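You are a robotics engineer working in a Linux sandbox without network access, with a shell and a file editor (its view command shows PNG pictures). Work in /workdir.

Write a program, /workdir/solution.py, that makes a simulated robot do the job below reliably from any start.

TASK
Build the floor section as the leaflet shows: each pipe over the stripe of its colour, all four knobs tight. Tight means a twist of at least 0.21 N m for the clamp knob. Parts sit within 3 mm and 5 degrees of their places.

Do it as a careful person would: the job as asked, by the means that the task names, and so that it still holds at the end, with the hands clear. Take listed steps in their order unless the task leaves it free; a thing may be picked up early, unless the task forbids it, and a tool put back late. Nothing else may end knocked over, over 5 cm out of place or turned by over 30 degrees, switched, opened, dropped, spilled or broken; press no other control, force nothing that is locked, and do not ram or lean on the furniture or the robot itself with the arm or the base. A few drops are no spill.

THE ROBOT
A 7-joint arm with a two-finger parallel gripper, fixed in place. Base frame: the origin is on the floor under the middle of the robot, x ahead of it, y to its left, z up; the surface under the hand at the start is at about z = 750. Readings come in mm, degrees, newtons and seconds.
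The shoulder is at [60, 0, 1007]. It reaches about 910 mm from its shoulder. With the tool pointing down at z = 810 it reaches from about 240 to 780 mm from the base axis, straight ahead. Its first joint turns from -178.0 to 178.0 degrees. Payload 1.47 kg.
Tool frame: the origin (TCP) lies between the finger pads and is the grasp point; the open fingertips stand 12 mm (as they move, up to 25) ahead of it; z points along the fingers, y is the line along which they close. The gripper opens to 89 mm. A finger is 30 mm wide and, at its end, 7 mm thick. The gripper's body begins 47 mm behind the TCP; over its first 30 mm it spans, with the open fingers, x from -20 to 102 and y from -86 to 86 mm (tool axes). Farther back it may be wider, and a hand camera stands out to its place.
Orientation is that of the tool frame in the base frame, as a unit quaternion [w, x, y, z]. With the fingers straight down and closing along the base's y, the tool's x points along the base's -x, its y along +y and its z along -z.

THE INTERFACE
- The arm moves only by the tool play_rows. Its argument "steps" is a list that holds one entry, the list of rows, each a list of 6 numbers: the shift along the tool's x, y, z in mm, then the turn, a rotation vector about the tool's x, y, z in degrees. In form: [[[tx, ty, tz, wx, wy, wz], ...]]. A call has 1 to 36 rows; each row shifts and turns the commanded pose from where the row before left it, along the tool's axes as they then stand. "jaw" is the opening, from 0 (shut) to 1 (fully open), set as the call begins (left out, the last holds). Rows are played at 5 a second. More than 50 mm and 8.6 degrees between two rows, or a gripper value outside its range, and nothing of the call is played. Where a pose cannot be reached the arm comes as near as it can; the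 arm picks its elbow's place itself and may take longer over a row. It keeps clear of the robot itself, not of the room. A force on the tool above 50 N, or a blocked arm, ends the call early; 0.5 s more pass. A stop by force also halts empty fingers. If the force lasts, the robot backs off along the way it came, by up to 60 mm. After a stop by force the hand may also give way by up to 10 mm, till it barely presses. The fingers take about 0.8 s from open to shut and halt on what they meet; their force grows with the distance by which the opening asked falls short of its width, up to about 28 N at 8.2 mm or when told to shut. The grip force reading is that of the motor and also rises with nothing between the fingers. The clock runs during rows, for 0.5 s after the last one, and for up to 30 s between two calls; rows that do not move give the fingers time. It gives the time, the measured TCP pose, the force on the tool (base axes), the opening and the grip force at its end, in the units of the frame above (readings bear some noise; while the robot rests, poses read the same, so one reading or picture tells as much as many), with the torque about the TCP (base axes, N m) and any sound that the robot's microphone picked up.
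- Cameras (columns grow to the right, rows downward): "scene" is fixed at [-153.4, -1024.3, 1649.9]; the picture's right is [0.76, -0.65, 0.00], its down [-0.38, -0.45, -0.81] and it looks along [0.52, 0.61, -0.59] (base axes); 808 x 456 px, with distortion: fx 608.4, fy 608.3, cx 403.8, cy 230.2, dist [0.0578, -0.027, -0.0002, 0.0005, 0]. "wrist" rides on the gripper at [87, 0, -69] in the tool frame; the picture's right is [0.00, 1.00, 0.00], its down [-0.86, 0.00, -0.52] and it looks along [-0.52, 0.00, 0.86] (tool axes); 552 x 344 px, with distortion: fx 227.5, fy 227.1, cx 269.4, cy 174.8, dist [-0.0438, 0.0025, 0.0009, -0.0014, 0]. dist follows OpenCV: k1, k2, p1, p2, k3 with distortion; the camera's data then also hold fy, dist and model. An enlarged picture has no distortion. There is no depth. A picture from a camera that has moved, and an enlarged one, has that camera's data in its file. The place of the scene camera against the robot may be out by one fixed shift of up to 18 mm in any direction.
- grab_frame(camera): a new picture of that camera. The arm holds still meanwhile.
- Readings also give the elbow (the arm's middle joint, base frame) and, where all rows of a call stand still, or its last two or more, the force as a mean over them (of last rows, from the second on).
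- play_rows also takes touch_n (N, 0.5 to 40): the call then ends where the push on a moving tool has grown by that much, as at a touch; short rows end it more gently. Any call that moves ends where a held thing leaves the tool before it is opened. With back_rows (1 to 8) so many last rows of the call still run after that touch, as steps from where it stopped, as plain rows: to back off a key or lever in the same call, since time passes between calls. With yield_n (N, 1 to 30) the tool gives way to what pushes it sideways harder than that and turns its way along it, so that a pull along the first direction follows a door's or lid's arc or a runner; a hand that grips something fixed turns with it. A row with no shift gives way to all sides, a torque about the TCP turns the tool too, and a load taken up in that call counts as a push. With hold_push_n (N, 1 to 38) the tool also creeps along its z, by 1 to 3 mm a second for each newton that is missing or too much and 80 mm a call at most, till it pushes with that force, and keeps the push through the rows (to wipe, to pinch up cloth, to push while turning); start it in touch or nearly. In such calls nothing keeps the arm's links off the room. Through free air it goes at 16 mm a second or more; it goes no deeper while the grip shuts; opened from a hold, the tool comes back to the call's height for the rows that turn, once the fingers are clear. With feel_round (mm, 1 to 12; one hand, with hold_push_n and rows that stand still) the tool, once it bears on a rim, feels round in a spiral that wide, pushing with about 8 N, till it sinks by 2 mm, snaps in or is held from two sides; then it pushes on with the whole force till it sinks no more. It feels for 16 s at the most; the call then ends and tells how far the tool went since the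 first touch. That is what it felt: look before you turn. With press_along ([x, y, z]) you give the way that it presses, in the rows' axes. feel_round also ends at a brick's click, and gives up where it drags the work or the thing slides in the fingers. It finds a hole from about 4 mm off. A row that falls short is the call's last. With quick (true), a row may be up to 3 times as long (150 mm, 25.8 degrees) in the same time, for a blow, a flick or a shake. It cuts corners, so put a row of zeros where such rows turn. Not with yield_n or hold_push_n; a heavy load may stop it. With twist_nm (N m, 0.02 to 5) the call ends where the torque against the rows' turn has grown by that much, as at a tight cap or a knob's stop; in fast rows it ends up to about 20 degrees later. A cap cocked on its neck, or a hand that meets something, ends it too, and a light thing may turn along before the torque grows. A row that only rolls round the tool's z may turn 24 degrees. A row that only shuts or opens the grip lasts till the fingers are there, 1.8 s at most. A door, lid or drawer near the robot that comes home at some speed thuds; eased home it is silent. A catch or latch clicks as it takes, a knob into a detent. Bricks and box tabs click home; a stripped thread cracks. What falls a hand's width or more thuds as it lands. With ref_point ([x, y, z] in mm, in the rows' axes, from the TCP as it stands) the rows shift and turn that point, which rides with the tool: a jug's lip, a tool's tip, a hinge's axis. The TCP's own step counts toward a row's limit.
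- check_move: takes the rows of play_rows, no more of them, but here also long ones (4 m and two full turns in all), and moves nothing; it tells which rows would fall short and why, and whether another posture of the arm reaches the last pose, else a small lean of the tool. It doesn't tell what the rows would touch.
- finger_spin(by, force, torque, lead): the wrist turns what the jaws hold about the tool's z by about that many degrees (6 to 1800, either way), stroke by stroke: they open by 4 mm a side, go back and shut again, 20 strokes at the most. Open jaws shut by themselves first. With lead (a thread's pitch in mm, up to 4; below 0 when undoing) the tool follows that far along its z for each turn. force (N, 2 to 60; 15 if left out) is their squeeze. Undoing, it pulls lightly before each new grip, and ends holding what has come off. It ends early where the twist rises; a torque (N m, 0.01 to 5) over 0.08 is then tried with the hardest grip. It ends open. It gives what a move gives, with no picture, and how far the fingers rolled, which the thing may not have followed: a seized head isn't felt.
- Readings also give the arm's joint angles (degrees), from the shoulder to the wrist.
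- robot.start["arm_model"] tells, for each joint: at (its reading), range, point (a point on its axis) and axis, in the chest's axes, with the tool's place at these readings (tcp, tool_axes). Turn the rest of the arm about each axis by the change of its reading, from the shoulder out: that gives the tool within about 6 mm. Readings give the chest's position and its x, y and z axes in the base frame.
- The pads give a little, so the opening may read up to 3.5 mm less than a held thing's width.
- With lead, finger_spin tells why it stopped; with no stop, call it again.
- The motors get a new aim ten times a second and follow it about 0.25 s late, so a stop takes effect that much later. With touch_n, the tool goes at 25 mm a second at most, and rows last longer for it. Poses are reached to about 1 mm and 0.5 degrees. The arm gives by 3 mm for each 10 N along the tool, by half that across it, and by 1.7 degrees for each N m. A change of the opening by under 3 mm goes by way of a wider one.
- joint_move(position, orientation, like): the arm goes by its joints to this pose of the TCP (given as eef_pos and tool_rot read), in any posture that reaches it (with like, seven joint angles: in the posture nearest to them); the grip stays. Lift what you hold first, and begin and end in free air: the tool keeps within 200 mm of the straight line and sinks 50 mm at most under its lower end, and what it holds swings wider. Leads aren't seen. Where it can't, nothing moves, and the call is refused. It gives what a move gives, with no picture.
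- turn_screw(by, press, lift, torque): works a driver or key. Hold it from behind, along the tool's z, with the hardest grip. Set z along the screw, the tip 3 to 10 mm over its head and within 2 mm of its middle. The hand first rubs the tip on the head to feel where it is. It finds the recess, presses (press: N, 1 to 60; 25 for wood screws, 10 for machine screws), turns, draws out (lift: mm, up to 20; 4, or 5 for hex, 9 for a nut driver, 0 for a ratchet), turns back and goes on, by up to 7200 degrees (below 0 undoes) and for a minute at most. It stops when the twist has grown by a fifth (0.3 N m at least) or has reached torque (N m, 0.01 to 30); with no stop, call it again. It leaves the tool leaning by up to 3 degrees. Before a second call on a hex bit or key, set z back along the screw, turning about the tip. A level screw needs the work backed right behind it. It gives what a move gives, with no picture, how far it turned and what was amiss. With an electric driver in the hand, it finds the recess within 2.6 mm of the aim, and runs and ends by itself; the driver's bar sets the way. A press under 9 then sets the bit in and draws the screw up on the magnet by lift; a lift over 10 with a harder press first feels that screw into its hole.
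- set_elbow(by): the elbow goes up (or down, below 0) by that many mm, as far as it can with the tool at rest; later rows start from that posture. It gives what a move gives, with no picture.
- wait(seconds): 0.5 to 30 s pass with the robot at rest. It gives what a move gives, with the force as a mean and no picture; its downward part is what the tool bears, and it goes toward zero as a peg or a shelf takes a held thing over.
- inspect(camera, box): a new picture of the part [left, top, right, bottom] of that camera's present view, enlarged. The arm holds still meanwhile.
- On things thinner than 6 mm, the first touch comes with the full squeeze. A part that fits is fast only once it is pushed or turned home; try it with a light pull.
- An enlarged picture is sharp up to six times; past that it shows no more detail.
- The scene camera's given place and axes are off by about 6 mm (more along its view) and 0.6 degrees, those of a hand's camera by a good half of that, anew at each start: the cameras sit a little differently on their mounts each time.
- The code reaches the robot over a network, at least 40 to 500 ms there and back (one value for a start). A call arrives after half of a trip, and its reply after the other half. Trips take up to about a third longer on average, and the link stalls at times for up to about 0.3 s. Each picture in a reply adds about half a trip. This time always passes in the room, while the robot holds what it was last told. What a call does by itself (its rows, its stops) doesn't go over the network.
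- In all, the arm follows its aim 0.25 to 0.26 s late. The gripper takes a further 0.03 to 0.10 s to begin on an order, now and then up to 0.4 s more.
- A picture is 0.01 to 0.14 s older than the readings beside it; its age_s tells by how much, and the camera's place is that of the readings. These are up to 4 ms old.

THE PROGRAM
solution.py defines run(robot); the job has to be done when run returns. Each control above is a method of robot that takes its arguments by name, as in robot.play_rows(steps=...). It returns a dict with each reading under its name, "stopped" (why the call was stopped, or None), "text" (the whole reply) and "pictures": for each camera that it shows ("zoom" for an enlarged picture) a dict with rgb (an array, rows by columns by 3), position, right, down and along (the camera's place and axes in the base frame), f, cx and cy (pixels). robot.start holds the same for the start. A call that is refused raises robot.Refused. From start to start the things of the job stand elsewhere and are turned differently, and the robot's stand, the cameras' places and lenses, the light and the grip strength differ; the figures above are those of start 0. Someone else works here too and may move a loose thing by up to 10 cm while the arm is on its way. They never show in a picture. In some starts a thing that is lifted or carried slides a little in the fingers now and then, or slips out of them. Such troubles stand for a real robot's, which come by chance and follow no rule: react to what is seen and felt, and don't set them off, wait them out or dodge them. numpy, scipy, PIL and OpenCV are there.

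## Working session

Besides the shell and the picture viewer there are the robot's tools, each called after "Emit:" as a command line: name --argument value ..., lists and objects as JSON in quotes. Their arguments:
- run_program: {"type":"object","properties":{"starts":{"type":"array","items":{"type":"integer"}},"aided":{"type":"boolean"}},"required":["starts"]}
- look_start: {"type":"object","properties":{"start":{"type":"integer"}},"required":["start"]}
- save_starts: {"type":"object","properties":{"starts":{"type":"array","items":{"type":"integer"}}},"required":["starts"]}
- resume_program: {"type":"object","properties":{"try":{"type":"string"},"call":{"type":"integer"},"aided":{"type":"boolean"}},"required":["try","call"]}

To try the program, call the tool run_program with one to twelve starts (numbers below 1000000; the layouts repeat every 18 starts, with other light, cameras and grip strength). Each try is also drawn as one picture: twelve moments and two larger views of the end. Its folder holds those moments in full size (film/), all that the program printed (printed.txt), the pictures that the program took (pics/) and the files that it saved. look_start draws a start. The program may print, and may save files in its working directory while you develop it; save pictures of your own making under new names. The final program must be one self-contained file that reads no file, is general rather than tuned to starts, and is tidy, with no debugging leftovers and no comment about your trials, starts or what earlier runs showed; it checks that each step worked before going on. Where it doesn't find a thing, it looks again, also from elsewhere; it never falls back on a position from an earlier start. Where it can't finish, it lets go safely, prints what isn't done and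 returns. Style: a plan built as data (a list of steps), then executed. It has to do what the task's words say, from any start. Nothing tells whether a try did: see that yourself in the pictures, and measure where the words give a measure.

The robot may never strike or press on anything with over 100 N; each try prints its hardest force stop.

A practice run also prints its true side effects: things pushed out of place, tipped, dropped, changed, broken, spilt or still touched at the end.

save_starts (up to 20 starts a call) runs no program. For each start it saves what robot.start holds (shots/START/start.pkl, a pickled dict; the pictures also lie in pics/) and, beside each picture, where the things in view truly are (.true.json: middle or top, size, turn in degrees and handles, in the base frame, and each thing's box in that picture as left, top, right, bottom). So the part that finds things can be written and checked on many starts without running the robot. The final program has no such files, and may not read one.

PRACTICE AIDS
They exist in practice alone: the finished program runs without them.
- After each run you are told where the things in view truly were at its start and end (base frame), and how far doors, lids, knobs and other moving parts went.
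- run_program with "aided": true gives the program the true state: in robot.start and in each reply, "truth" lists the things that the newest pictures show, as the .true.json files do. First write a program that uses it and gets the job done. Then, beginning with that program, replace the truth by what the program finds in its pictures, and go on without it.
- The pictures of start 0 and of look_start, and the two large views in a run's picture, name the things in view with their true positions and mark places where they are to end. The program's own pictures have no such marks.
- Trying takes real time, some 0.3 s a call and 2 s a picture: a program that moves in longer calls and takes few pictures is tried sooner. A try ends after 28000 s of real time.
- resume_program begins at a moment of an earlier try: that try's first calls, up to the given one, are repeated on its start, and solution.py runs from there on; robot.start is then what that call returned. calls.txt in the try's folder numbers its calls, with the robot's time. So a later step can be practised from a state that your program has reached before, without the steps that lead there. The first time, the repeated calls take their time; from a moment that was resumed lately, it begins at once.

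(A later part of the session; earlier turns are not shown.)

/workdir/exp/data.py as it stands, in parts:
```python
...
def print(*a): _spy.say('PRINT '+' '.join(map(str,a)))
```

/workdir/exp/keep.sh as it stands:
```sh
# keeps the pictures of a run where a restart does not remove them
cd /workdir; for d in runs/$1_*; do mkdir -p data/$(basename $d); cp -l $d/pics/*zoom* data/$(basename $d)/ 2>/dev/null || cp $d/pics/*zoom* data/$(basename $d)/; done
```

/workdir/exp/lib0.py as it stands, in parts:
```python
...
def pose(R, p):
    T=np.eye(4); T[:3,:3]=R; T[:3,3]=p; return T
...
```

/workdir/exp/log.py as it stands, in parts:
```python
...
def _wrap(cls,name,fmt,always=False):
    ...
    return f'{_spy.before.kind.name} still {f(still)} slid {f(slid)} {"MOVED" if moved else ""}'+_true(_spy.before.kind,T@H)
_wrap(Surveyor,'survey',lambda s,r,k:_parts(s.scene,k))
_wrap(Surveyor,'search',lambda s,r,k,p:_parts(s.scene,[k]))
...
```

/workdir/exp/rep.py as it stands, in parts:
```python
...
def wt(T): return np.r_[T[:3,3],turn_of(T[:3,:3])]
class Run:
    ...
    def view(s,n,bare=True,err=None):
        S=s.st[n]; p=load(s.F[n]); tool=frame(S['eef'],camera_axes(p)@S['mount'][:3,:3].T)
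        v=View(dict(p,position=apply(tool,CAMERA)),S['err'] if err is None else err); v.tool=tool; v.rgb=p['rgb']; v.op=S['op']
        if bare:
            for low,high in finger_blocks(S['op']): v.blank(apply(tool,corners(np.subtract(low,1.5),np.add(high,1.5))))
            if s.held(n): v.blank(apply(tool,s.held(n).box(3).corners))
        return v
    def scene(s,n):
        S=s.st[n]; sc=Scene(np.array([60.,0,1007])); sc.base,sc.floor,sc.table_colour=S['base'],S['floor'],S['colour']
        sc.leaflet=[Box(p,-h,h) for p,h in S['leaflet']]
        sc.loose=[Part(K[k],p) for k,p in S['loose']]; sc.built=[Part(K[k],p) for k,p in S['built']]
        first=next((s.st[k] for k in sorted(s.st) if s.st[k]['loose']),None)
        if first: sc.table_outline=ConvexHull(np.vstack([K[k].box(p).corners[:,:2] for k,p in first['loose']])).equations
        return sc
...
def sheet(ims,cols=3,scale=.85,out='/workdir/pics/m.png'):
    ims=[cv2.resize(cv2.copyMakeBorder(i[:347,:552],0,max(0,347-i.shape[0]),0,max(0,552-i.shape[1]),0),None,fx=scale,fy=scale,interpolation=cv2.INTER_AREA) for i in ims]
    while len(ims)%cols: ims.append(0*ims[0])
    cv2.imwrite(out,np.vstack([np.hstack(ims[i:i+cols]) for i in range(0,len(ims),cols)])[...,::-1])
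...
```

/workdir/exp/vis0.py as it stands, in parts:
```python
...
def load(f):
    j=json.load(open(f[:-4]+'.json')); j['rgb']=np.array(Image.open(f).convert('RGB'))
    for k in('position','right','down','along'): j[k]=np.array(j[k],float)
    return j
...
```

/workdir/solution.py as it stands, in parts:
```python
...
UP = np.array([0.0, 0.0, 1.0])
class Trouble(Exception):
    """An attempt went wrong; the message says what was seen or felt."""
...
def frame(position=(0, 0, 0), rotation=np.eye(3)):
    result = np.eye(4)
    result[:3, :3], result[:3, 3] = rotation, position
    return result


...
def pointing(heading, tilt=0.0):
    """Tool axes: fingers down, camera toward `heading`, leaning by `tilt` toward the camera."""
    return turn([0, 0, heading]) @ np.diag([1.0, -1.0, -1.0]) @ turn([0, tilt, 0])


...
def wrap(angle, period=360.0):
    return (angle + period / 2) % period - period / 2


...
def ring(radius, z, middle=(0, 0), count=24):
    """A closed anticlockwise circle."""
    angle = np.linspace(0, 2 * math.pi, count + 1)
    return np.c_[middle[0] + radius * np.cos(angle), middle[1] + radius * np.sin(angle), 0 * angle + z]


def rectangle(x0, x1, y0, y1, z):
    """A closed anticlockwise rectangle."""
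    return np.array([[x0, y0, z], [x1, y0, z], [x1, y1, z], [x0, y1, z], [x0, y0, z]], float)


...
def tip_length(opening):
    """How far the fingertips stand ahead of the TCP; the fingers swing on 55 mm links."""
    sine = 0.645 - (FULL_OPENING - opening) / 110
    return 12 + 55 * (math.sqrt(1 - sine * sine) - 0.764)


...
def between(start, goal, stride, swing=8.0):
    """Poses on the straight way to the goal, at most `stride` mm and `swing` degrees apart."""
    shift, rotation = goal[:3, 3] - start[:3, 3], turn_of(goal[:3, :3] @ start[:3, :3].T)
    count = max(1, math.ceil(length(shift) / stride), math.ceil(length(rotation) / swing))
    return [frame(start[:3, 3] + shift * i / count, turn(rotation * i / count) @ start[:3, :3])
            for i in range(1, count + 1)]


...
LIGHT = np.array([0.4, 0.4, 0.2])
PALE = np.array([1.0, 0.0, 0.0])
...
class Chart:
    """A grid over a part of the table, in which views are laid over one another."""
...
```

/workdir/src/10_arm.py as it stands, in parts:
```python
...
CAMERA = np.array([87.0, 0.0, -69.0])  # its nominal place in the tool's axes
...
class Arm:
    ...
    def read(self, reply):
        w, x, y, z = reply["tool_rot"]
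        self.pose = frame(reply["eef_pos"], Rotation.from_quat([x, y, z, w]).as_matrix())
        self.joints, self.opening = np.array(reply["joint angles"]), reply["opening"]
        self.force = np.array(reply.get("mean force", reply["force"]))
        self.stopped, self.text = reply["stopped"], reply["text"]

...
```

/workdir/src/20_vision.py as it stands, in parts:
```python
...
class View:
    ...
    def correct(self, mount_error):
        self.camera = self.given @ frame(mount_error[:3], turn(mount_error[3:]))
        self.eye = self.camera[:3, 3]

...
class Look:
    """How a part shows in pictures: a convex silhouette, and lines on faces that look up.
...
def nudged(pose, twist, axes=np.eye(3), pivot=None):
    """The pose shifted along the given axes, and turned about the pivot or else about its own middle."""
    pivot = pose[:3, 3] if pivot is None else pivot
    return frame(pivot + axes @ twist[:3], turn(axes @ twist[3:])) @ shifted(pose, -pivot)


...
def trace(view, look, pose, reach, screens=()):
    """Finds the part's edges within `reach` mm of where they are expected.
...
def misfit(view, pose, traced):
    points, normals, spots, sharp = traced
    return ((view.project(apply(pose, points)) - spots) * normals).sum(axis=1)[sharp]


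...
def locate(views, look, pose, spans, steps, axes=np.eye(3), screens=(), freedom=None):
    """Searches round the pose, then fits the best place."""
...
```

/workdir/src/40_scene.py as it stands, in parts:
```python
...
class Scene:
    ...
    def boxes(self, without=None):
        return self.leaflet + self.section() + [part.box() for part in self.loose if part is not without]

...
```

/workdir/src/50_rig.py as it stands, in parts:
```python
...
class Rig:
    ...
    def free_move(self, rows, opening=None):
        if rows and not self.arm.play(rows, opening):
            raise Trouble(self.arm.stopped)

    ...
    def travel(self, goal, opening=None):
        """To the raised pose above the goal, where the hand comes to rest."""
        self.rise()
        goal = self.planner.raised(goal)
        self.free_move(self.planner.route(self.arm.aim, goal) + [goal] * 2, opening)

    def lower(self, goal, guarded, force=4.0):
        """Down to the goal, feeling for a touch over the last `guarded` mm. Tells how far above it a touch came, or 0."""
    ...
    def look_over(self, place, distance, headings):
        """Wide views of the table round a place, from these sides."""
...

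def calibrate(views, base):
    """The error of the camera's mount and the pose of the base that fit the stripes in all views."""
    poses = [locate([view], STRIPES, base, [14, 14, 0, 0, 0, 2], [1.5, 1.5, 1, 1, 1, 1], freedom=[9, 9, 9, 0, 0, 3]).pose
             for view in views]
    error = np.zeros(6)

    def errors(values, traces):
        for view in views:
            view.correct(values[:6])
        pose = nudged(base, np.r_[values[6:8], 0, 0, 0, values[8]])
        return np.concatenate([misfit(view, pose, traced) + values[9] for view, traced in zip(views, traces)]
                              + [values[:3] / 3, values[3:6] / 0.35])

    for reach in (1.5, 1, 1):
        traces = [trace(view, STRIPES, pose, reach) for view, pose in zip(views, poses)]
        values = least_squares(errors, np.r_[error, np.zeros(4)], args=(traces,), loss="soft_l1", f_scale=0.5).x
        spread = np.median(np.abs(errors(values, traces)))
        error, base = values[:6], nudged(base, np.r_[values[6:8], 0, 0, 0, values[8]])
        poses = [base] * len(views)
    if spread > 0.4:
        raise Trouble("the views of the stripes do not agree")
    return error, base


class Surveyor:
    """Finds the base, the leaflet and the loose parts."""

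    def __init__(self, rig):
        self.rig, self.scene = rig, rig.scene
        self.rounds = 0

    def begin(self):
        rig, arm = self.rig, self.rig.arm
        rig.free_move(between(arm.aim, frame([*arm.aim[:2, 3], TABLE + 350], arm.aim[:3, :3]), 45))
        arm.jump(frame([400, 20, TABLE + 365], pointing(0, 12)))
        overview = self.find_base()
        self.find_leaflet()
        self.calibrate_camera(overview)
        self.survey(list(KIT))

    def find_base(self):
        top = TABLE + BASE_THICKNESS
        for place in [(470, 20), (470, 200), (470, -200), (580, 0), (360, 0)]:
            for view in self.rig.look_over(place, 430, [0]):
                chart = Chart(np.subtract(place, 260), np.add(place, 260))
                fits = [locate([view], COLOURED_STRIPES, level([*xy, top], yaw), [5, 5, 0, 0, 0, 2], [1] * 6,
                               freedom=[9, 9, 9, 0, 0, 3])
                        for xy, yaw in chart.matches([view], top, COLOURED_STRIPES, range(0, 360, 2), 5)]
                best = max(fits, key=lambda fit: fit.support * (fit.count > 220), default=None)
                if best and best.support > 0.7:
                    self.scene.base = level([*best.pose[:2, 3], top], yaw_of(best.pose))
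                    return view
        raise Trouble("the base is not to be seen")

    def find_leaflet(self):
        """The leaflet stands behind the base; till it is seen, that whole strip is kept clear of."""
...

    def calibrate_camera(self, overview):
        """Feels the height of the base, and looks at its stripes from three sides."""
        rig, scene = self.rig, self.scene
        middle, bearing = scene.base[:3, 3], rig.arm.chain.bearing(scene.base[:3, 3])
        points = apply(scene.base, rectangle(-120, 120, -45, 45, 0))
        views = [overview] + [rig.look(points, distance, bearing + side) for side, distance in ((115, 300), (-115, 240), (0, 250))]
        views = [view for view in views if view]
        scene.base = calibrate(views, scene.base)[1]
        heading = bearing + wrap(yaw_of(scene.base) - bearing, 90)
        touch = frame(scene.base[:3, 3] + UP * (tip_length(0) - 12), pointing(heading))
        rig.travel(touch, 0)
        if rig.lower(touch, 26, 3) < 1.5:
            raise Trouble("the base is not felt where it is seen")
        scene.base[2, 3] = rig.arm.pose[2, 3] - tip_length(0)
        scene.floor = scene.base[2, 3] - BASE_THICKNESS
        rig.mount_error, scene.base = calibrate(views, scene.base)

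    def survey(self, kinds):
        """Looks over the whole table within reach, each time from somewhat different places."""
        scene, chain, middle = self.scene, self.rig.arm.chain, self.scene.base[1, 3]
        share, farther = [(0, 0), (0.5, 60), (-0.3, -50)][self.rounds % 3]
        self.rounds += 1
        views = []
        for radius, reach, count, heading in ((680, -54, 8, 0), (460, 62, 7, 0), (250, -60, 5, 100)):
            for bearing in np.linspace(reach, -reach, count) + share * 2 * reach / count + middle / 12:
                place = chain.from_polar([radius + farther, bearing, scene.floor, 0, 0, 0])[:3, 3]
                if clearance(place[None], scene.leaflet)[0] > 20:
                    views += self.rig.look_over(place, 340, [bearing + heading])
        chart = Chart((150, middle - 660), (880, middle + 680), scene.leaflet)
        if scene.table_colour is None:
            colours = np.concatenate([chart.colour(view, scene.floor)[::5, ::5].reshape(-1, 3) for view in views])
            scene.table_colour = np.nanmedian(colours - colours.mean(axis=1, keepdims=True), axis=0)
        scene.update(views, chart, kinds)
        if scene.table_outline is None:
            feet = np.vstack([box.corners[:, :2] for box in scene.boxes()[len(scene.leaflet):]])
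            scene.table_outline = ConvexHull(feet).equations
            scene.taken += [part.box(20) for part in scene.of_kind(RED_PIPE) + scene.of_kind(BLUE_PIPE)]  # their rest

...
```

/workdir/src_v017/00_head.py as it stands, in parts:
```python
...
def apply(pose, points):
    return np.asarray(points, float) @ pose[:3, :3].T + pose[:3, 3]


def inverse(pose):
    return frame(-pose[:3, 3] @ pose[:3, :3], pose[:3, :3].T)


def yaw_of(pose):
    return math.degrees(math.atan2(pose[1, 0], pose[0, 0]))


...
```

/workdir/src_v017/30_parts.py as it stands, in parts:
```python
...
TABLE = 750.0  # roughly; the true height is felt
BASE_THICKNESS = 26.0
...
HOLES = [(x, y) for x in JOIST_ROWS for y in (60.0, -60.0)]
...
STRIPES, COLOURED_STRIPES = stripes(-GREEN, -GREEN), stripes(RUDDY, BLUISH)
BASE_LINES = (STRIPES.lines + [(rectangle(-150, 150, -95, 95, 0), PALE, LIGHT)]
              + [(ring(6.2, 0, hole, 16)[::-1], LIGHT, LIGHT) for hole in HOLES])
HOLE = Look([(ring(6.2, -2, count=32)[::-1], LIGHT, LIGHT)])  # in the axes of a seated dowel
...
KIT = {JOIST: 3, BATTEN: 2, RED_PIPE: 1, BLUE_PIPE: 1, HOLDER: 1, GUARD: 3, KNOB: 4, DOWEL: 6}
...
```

Emit:
run_program --starts '[3]' --aided true

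```text
start 3: the program ran to its end; ended at 239 s after 99 calls; force stops 0; side effects: none; picture: runs/018_start3/film.png
truly, at the start (base frame, mm): floor section base middle [438.0, 15.0, 808.0], turned -92.0 degrees; fluted dowel middle [330.0, 264.0, 770.0], turned -110.0 degrees; fluted dowel middle [583.0, 216.0, 770.0], turned -6.0 degrees; fluted dowel middle [480.0, 467.0, 770.0], turned -130.0 degrees; fluted dowel middle [327.0, 198.0, 770.0], turned -124.0 degrees; fluted dowel middle [195.0, 81.0, 770.0], turned -130.0 degrees; fluted dowel middle [297.0, 331.0, 770.0], turned -53.0 degrees; notched joist middle [453.0, 229.0, 781.0], turned -82.0 degrees; pipe guard middle [319.0, -439.0, 759.0], turned -103.0 degrees; notched joist middle [609.0, 484.0, 781.0], turned -74.0 degrees; pipe guard middle [438.0, -398.0, 759.0], turned -91.0 degrees; notched joist middle [501.0, 387.0, 781.0], turned -82.0 degrees; pipe guard middle [613.0, -382.0, 759.0], turned 22.0 degrees; red pipe middle [244.0, 9.0, 766.0], turned -93.0 degrees; blue pipe middle [290.0, 6.0, 766.0], turned -93.0 degrees; floor batten middle [370.0, -202.0, 759.0], turned 0.0 degrees
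truly, at the end (base frame, mm): floor section base middle [438.0, 15.0, 808.0], turned -92.0 degrees; fluted dowel middle [330.0, 264.0, 770.0], turned -110.0 degrees; fluted dowel middle [558.0, 161.0, 755.0], turned 45.0 degrees; fluted dowel middle [323.0, 167.0, 755.0], turned 169.0 degrees; fluted dowel middle [195.0, 81.0, 770.0], turned -130.0 degrees; fluted dowel middle [297.0, 331.0, 770.0], turned -53.0 degrees; notched joist middle [453.0, 229.0, 781.0], turned -82.0 degrees; pipe guard middle [319.0, -439.0, 759.0], turned -103.0 degrees; notched joist middle [609.0, 484.0, 781.0], turned -74.0 degrees; pipe guard middle [438.0, -398.0, 759.0], turned -91.0 degrees; notched joist middle [501.0, 387.0, 781.0], turned -82.0 degrees; pipe guard middle [613.0, -382.0, 759.0], turned 22.0 degrees; red pipe middle [244.0, 9.0, 766.0], turned -93.0 degrees; blue pipe middle [290.0, 6.0, 766.0], turned -93.0 degrees; floor batten middle [370.0, -202.0, 759.0], turned 0.0 degrees; floor batten middle [405.0, -280.0, 759.0], turned 3.0 degrees
calls 99 pics 32 clock 239.2 cpu 63
```

```bash
cd /workdir; sh exp/keep.sh 018; grep -v '^   ' runs/018_start3/log.txt | cut -c1-700 | sed 's/  */ /g'; python3 - <<'E'
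exec(open('/workdir/exp/rep.py').read().split("if __name__")[0])
R=Run('018_start3'); N=sorted(R.st); print(N)
sheet([R.view(n).rgb for n in N[-18:-14]+N[-5:]],3,0.9)
E
```

```text
#16 t43 calibrate_camera [0.91, 2.11, 4.12, -0.17, -0.12, 0.0] base [437.5 15.4 776.2 -0. -0. -92.2]
#56 t110 survey joist [452.8 229.3 781.7] 8 0.86 | joist [501.6 387.4 781.7] 8 0.80 | joist [609.1 483.5 781.7] 15 0.80 | batten [ 369.9 -203.3 759.2] -180 0.90 | batten [ 404.1 -279.8 759.2] 3 0.65 | red pipe [243.8 9. 766.2] 86 0.81 | blue pipe [289.7 6. 766.2] 86 0.87 | dowel holder [265. 319.7 761.7] 90 0.71 | guard [ 613.5 -383.2 759.4] 112 0.85 | guard [ 317.5 -439.6 759.4] 166 0.75 | guard [ 437.3 -398.5 759.4] -1 0.75 | knob [340.6 421.3 760.2] 18 0.92 | knob [203. 232.4 760.2] 16 0.88 | knob [410.9 316.5 760.2] 22 0.76 | knob [617.4 318.9 760.2] 16 0.74 | dowel [327.2 199. 770.2] 0 0.70 | dowel [480.5 464.9 770.2] 0 0.69 | dowel [584.3 214.1 770.2] 0 0.69 | dowel [330.
#67 t164 DROPPED dowel from [328.1 198.3 830.3]
#67 t164 PRINT fit dowel 4: harness: the held thing left the tool
#78 t190 search dowel [480.5 464.9 770.2] 0 0.69 | dowel [584.3 214.1 770.2] 0 0.69 | dowel [194.4 81.1 770.2] 0 0.60 | dowel [330.3 264.7 770.2] 0 1.00 | dowel [323.5 167.6 755.2] 79 0.80L | dowel [288.5 343.5 755.2] 130 0.75L
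#78 t190 PRINT fit dowel 4: skip
#78 t190 PRINT fit dowel 4: skip
#78 t190 PRINT SKIPPED dowel 4
#78 t190 PRINT fit dowel 4: done
#85 t209 take dowel at [583.5 215.5 770.2 0. 0. 0. ] cost 0.1 held [ 0.1 -0. 28.2 178.2 23.7 -0.2] TRUE-est [-0.5 0.5 -0.2] tilt 0
#89 t215 DROPPED dowel from [583.2 132.3 908.4]
#89 t215 PRINT fit dowel 5: harness: the held thing left the tool
#98 t237 search dowel [480.5 464.9 770.2] 0 0.69 | dowel [330.4 263.8 770.2] 0 0.66 | dowel [298.7 330.2 770.2] 0 0.66 | dowel [194.4 81.1 770.2] 0 0.60 | dowel [558.9 160.8 755.2] 135 0.92L
#98 t237 PRINT fit dowel 5: skip
#98 t237 PRINT fit dowel 5: skip
#98 t237 PRINT SKIPPED dowel 5
#98 t237 PRINT fit dowel 5: done
#99 t239 PRINT The floor section is built.
[4, 6, 8, 11, 13, 19, 22, 24, 27, 29, 31, 33, 35, 37, 39, 41, 44, 46, 49, 51, 53, 56, 58, 71, 73, 75, 78, 80, 92, 94, 96, 98]
```

View /workdir/pics/m.png

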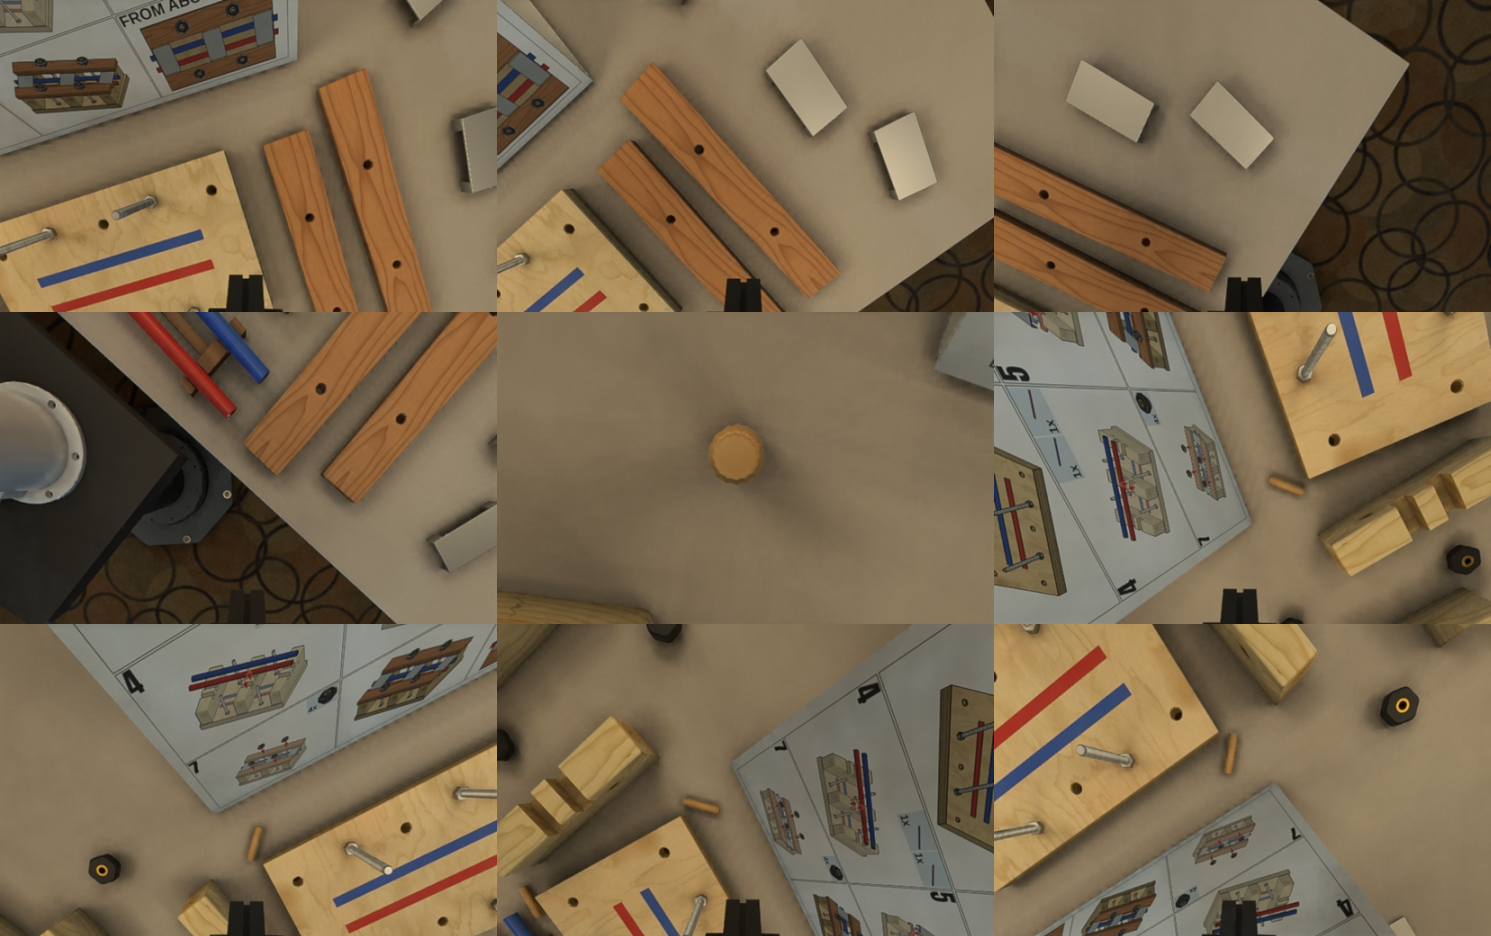

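```bash
cd /workdir && cat > /tmp/a.py <<'E'
exec(open('/workdir/exp/rep.py').read().split("if __name__")[0])
R=Run('018_start3'); N=sorted(R.st); sc=R.scene(N[-1]); err=R.st[N[-1]]['err']; look=Look(BASE_LINES)
off=[]
V=[]
for n in N:
    v=R.view(n,err=err); p=load(R.F[n]); o=p['position']-apply(v.tool,CAMERA)
    fit=locate([v],look,sc.base,[4,4,0,0,0,2],[1,1,1,1,1,.5],screens=sc.boxes(),freedom=[4,4,4,0,0,2])
    if fit.count>150 and fit.support>.5: V.append((v,fit.pose)); print(n,f"age {p['age_s']:.2f} off",o,f'{fit.support:.2f}',fit.count,wt(fit.pose@inverse(sc.base))[5].round(2),fit.pose[:3,3]-sc.base[:3,3],'head',round(yaw_of(v.tool)),v.eye.round())
tr=[trace(v,look,p,1,sc.boxes()) for v,p in V]; f0=[v.focal for v,p in V]
def E(x,useF):
    out=[]
    for (v,p),t,f in zip(V,tr,f0):
        v.correct(x[:6]); v.focal=f*(1+x[10]*useF/100); out.append(misfit(v,nudged(sc.base,np.r_[x[6:8],0,0,0,x[8]]),t)+x[9])
    return np.concatenate(out)
for useF in (0,1):
    r=least_squares(E,np.r_[err,0,0,0,0,0],args=(useF,),loss='soft_l1',f_scale=.5); print(r.x.round(2).tolist(),np.median(abs(r.fun)),np.std(r.fun))
E
OMP_NUM_THREADS=1 python3 /tmp/a.py; grep '^   ' runs/018_start3/log.txt | sed -n 1,22p | cut -c1-100
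```

```text
4 age 0.04 off [-1.4 -0.5  0.3] 1.00 547 0.01 [-0.1  0.  -1.1] head 0 [ 490.   19. 1191.]
6 age 0.04 off [-1.2 -0.7  0.3] 1.00 544 -0.03 [-0.   1.5 -0.2] head 0 [ 685.   15. 1275.]
8 age 0.04 off [-0.5 -0.9  0.4] 1.00 449 0.05 [ 0.  -0.1 -1.1] head 117 [ 436.   27. 1072.]
11 age 0.04 off [-0.5 -0.7  0. ] 0.99 416 -0.03 [-0.   0.4 -0.9] head -113 [ 437.    7. 1012.]
13 age 0.04 off [-1.2 -0.9  0.1] 1.00 287 -0.01 [ 0.  -0.   0.1] head 2 [ 451.   15. 1022.]
33 age 0.05 off [-1.3 -0.9  0.3] 1.00 198 0.08 [-1.4 -0.9 -0.8] head 43 [ 408.  321. 1101.]
35 age 0.03 off [-1.2 -1.   0.3] 1.00 380 0.01 [-1.2  0.3 -0.2] head 22 [ 500.  178. 1100.]
37 age 0.04 off [-1.1 -0.5  0.3] 1.00 436 -0.01 [-0.1  0.  -1. ] head 1 [ 536.   11. 1101.]
39 age 0.03 off [-1.  -0.4  0.4] 1.00 344 0.01 [ 0.6  0.3 -1. ] head -19 [ 508. -159. 1101.]
41 age 0.04 off [-1.  -0.6  0.2] 1.00 164 -0.1 [ 1.9  0.1 -1.3] head -40 [ 421. -306. 1101.]
49 age 0.04 off [-1.2 -1.4  0.3] 1.00 224 -0.02 [ 1.3 -0.7 -0.8] head 71 [ 286. -107. 1102.]
51 age 0.04 off [-0.6 -1.2  0.2] 1.00 461 0.02 [ 0.4 -0.9 -0.8] head 101 [ 307.   20. 1100.]
53 age 0.02 off [-0.6 -1.3  0.4] 1.00 155 -0.03 [-0.7 -1.1  0.5] head 131 [ 266.  141. 1100.]
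71 age 0.05 off [-0.8 -0.8  0.3] 1.00 198 0.04 [-1.  -0.1 -1.7] head -99 [ 405.  200. 1092.]
73 age 0.03 off [-1.2 -0.4  0.1] 1.00 334 0.05 [-1.1 -0.5 -0.7] head -14 [ 422.  209. 1091.]
75 age 0.04 off [-0.9 -0.9  0.2] 1.00 192 0.02 [-0.7 -0.8 -1. ] head 76 [ 413.  227. 1091.]
78 age 0.04 off [-0.4 -1.1  0.4] 1.00 353 0.01 [-0.7 -0.1 -0.7] head 161 [ 396.  219. 1091.]
92 age 0.04 off [-0.7 -0.4  0.1] 1.00 188 0.01 [-0.9  1.  -0.1] head -115 [ 596.  131. 1092.]
94 age 0.04 off [-1.3 -0.7 -0.1] 1.00 319 0.02 [-0.7  1.   0.5] head -30 [ 615.  136. 1092.]
96 age 0.05 off [-1.1 -1.1  0.2] 1.00 176 -0.04 [-0.7  0.7 -0.6] head 60 [ 612.  154. 1092.]
98 age 0.03 off [-0.6 -0.9  0.1] 1.00 290 0.04 [-0.3  1.1 -0.5] head 145 [ 593.  152. 1093.]
[1.17, 2.34, 3.66, -0.12, -0.12, -0.33, 0.03, -0.02, 0.33, -0.03, 0.0] 0.17282575345928808 0.2646439339406951
[1.18, 2.34, 4.15, -0.12, -0.12, -0.33, 0.03, -0.02, 0.33, -0.03, -0.16] 0.17086381625864394 0.26377169137703493
   #1 t1 play_rows 2 {} [445.8, 125.0, 1099.6] F[-0.4, 0.8, -0.1] op88.8 g0.0 
   #2 t5 joint_move  {} [399.8, 20.2, 1114.9] F[0.1, 0.1, -0.8] op88.8 g0.2 
   #3 t7 play_rows 3 {} [428.2, 19.6, 1103.9] F[0.6, 1.0, 0.1] op88.8 g0.1 
   #5 t14 play_rows 7 {} [623.2, 16.5, 1188.7] F[-0.5, 0.9, 0.3] op88.8 g0.0 
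   #7 t20 play_rows 22 {} [462.9, -27.9, 984.9] F[-0.1, 0.1, -0.1] op88.8 g0.1 
   #9 t29 play_rows 36 {} [461.2, 64.2, 925.1] F[-1.1, -0.1, -0.2] op88.8 g0.0 
   #10 t30 play_rows 1 {} [461.3, 63.9, 925.2] F[0.2, 0.4, 0.6] op88.8 g0.1 
   #12 t36 play_rows 22 {} [390.2, 13.8, 935.1] F[0.0, -0.7, -0.5] op88.8 g0.1 
   #14 t39 play_rows 5 {'jaw': 0.0} [437.4, 15.9, 915.5] F[-0.5, 0.2, -0.1] op0.0 g20.9 
   #15 t41 play_rows 5 {} [437.6, 15.4, 815.7] F[-0.4, 0.6, 0.2] op0.0 g21.6 
   #16 t43 play_rows 8 {'touch_n': 3} [437.2, 15.9, 800.4] F[0.6, 0.4, 0.3] op0.0 g22.0 ['stopped in
   #17 t46 play_rows 6 {} [437.7, 16.8, 916.8] F[1.0, 0.8, 0.4] op0.0 g20.7 
   #18 t50 play_rows 18 {} [443.5, -503.9, 1012.7] F[-0.6, 0.0, 0.2] op0.0 g21.0 
   #20 t53 joint_move  {} [443.2, -503.9, 1014.5] F[-0.2, -0.5, 0.5] op0.0 g21.2 
   #21 t55 play_rows 6 {} [562.3, -383.5, 1014.6] F[-0.4, 1.2, 0.6] op0.0 g21.3 
   #23 t60 play_rows 18 {} [633.9, 263.4, 1014.8] F[0.3, 0.7, -0.3] op0.0 g21.5 
   #25 t62 joint_move  {} [636.8, 261.8, 1014.3] F[-0.1, -0.2, 0.2] op0.0 g21.6 
   #26 t64 play_rows 6 {} [545.1, 405.1, 1015.4] F[0.7, 0.0, -1.0] op0.0 g21.1 
   #28 t67 play_rows 6 {} [422.1, 521.9, 1012.2] F[-0.5, 0.7, 1.0] op0.0 g21.7 
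   #30 t70 play_rows 8 {} [245.6, 367.8, 1014.0] F[-0.2, -0.1, 0.6] op0.0 g21.0 
   #32 t73 play_rows 6 {} [362.7, 280.0, 1014.3] F[0.6, -0.6, -1.5] op0.0 g21.0 
   #34 t76 play_rows 6 {} [442.9, 156.0, 1013.4] F[-0.4, 0.0, 0.0] op0.0 g21.0 
```

```bash
cd /workdir && python3 - <<'E'
s=open('src/50_rig.py').read()
a=s.index('def calibrate(views, base):'); b=s.index('class Surveyor:')
s=s[:a]+'''def calibrate(views, base, screens):
    """The error of the camera's mount and the pose of the base that fit all the views which show the base."""
    fits = [(view, locate([view], BASE, base, [14, 14, 0, 0, 0, 2], [1.5, 1.5, 1, 1, 1, 1], screens=screens,
                          freedom=[9, 9, 9, 0, 0, 3])) for view in views]
    fits = [(view, fit.pose) for view, fit in fits if fit.count > 150 and fit.support > 0.7]
    if len(fits) < 3:
        raise Trouble("too few views show the base")
    error = np.zeros(6)

    def errors(values, traces):
        for view in views:
            view.correct(values[:6])
        pose = nudged(base, np.r_[values[6:8], 0, 0, 0, values[8]])
        return np.concatenate([misfit(view, pose, traced) + values[9] for (view, _), traced in zip(fits, traces)]
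                              + [values[:3] / 3, values[3:6] / 0.35])

    for reach in (1.5, 1, 1):
        traces = [trace(view, BASE, pose, reach, screens) for view, pose in fits]
        values = least_squares(errors, np.r_[error, np.zeros(4)], args=(traces,), loss="soft_l1", f_scale=0.5).x
        if np.median(np.abs(errors(values, traces))) > 0.5:
            raise Trouble("the views of the base do not agree")
        error, base = values[:6], nudged(base, np.r_[values[6:8], 0, 0, 0, values[8]])
        fits = [(view, base) for view, _ in fits]
    return error, base


'''+s[b:]
a=s.index('        overview = self.find_base()'); b=s.index('    def find_base')
s=s[:a]+'''        views = [self.find_base()]
        self.find_leaflet()
        views += rig.look_over(scene.base[:3, 3], 260, arm.chain.bearing(scene.base[:3, 3]) + np.array([115, -115, 0]))
        self.feel_base()
        self.calibrate_camera(views)
        views += self.table_views()
        self.calibrate_camera(views)
        self.take_stock(views, KIT)

'''+s[b:]
s=s.replace('''        rig, arm = self.rig, self.rig.arm
        rig.free_move(between(arm.aim, frame([*arm.aim[:2, 3], TABLE''','''        rig, arm, scene = self.rig, self.rig.arm, self.scene
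        rig.free_move(between(arm.aim, frame([*arm.aim[:2, 3], TABLE''')
a=s.index('    def calibrate_camera(self, overview)'); b=s.index('        share, farther')
s=s[:a]+'''    def feel_base(self):
        """Finds the height of the base, and so that of the table, by a touch."""
        rig, scene = self.rig, self.scene
        bearing = rig.arm.chain.bearing(scene.base[:3, 3])
        touch = frame(scene.base[:3, 3] + UP * (tip_length(0) - 12), pointing(bearing + wrap(yaw_of(scene.base) - bearing, 90)))
        rig.travel(touch, 0)
        if not rig.lower(touch, 26, 3):
            raise Trouble("the base is not felt where it is seen")
        scene.base[2, 3] = rig.arm.pose[2, 3] - tip_length(0)
        scene.floor = scene.base[2, 3] - BASE_THICKNESS

    def calibrate_camera(self, views):
        self.rig.mount_error, self.scene.base = calibrate(views, self.scene.base, self.scene.boxes())

    def table_views(self):
        """Looks over the whole table within reach, each time from somewhat different places."""
        scene, chain, middle = self.scene, self.rig.arm.chain, self.scene.base[1, 3]
'''+s[b:]
s=s.replace('''        chart = Chart((150, middle - 660)''','''        return views

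    def survey(self, kinds):
        self.take_stock(self.table_views(), kinds)

    def take_stock(self, views, kinds):
        scene, middle = self.scene, self.scene.base[1, 3]
        chart = Chart((150, middle - 660)''')
open('src/50_rig.py','w').write(s)
s=open('src/30_parts.py').read()
s=s.replace('''BASE_LINES = (STRIPES.lines + [(rectangle(-150, 150, -95, 95, 0), PALE, LIGHT)]
              + [(ring(6.2, 0, hole, 16)[::-1], LIGHT, LIGHT) for hole in HOLES])''','''BASE = Look(STRIPES.lines + [(rectangle(-150, 150, -95, 95, 0), PALE, LIGHT)]
            + [(ring(6.2, 0, hole, 16)[::-1], LIGHT, LIGHT) for hole in HOLES])''')
open('src/30_parts.py','w').write(s)
s=open('src/40_scene.py').read().replace('BASE_LINES','BASE.lines'); open('src/40_scene.py','w').write(s)
s=open('exp/log.py').read().replace("_wrap(Surveyor,'survey',lambda s,r,k:","_wrap(Surveyor,'take_stock',lambda s,r,v,k:"); open('exp/log.py','w').write(s)
E
cat > /tmp/a.py <<'E'
exec(open('/workdir/exp/rep.py').read().split("if __name__")[0])
R=Run('018_start3'); N=sorted(R.st); sc=R.scene(19)
for M in ([4,8,11,13],[4,8,11,13]+[n for n in N if 16<n<57]):
    V=[R.view(n,err=np.zeros(6)) for n in M]; e,b=calibrate(V,R.st[8]['base'],sc.boxes()); print(e.round(2).tolist(),wt(b).round(2).tolist())
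E
OMP_NUM_THREADS=1 python3 /tmp/a.py; sh exp/build.sh exp/log.py exp/drop.py exp/data.py; python3 -m pyflakes solution.py 2>&1 | head
```

```text
[0.95, 2.33, 3.7, -0.14, -0.12, -0.06] [437.49, 15.44, 776.0, -0.0, -0.0, -92.09]
[1.2, 2.37, 3.79, -0.12, -0.12, -0.35] [437.5, 15.41, 776.0, -0.0, -0.0, -91.81]
python3.13: No module named pyflakes
```

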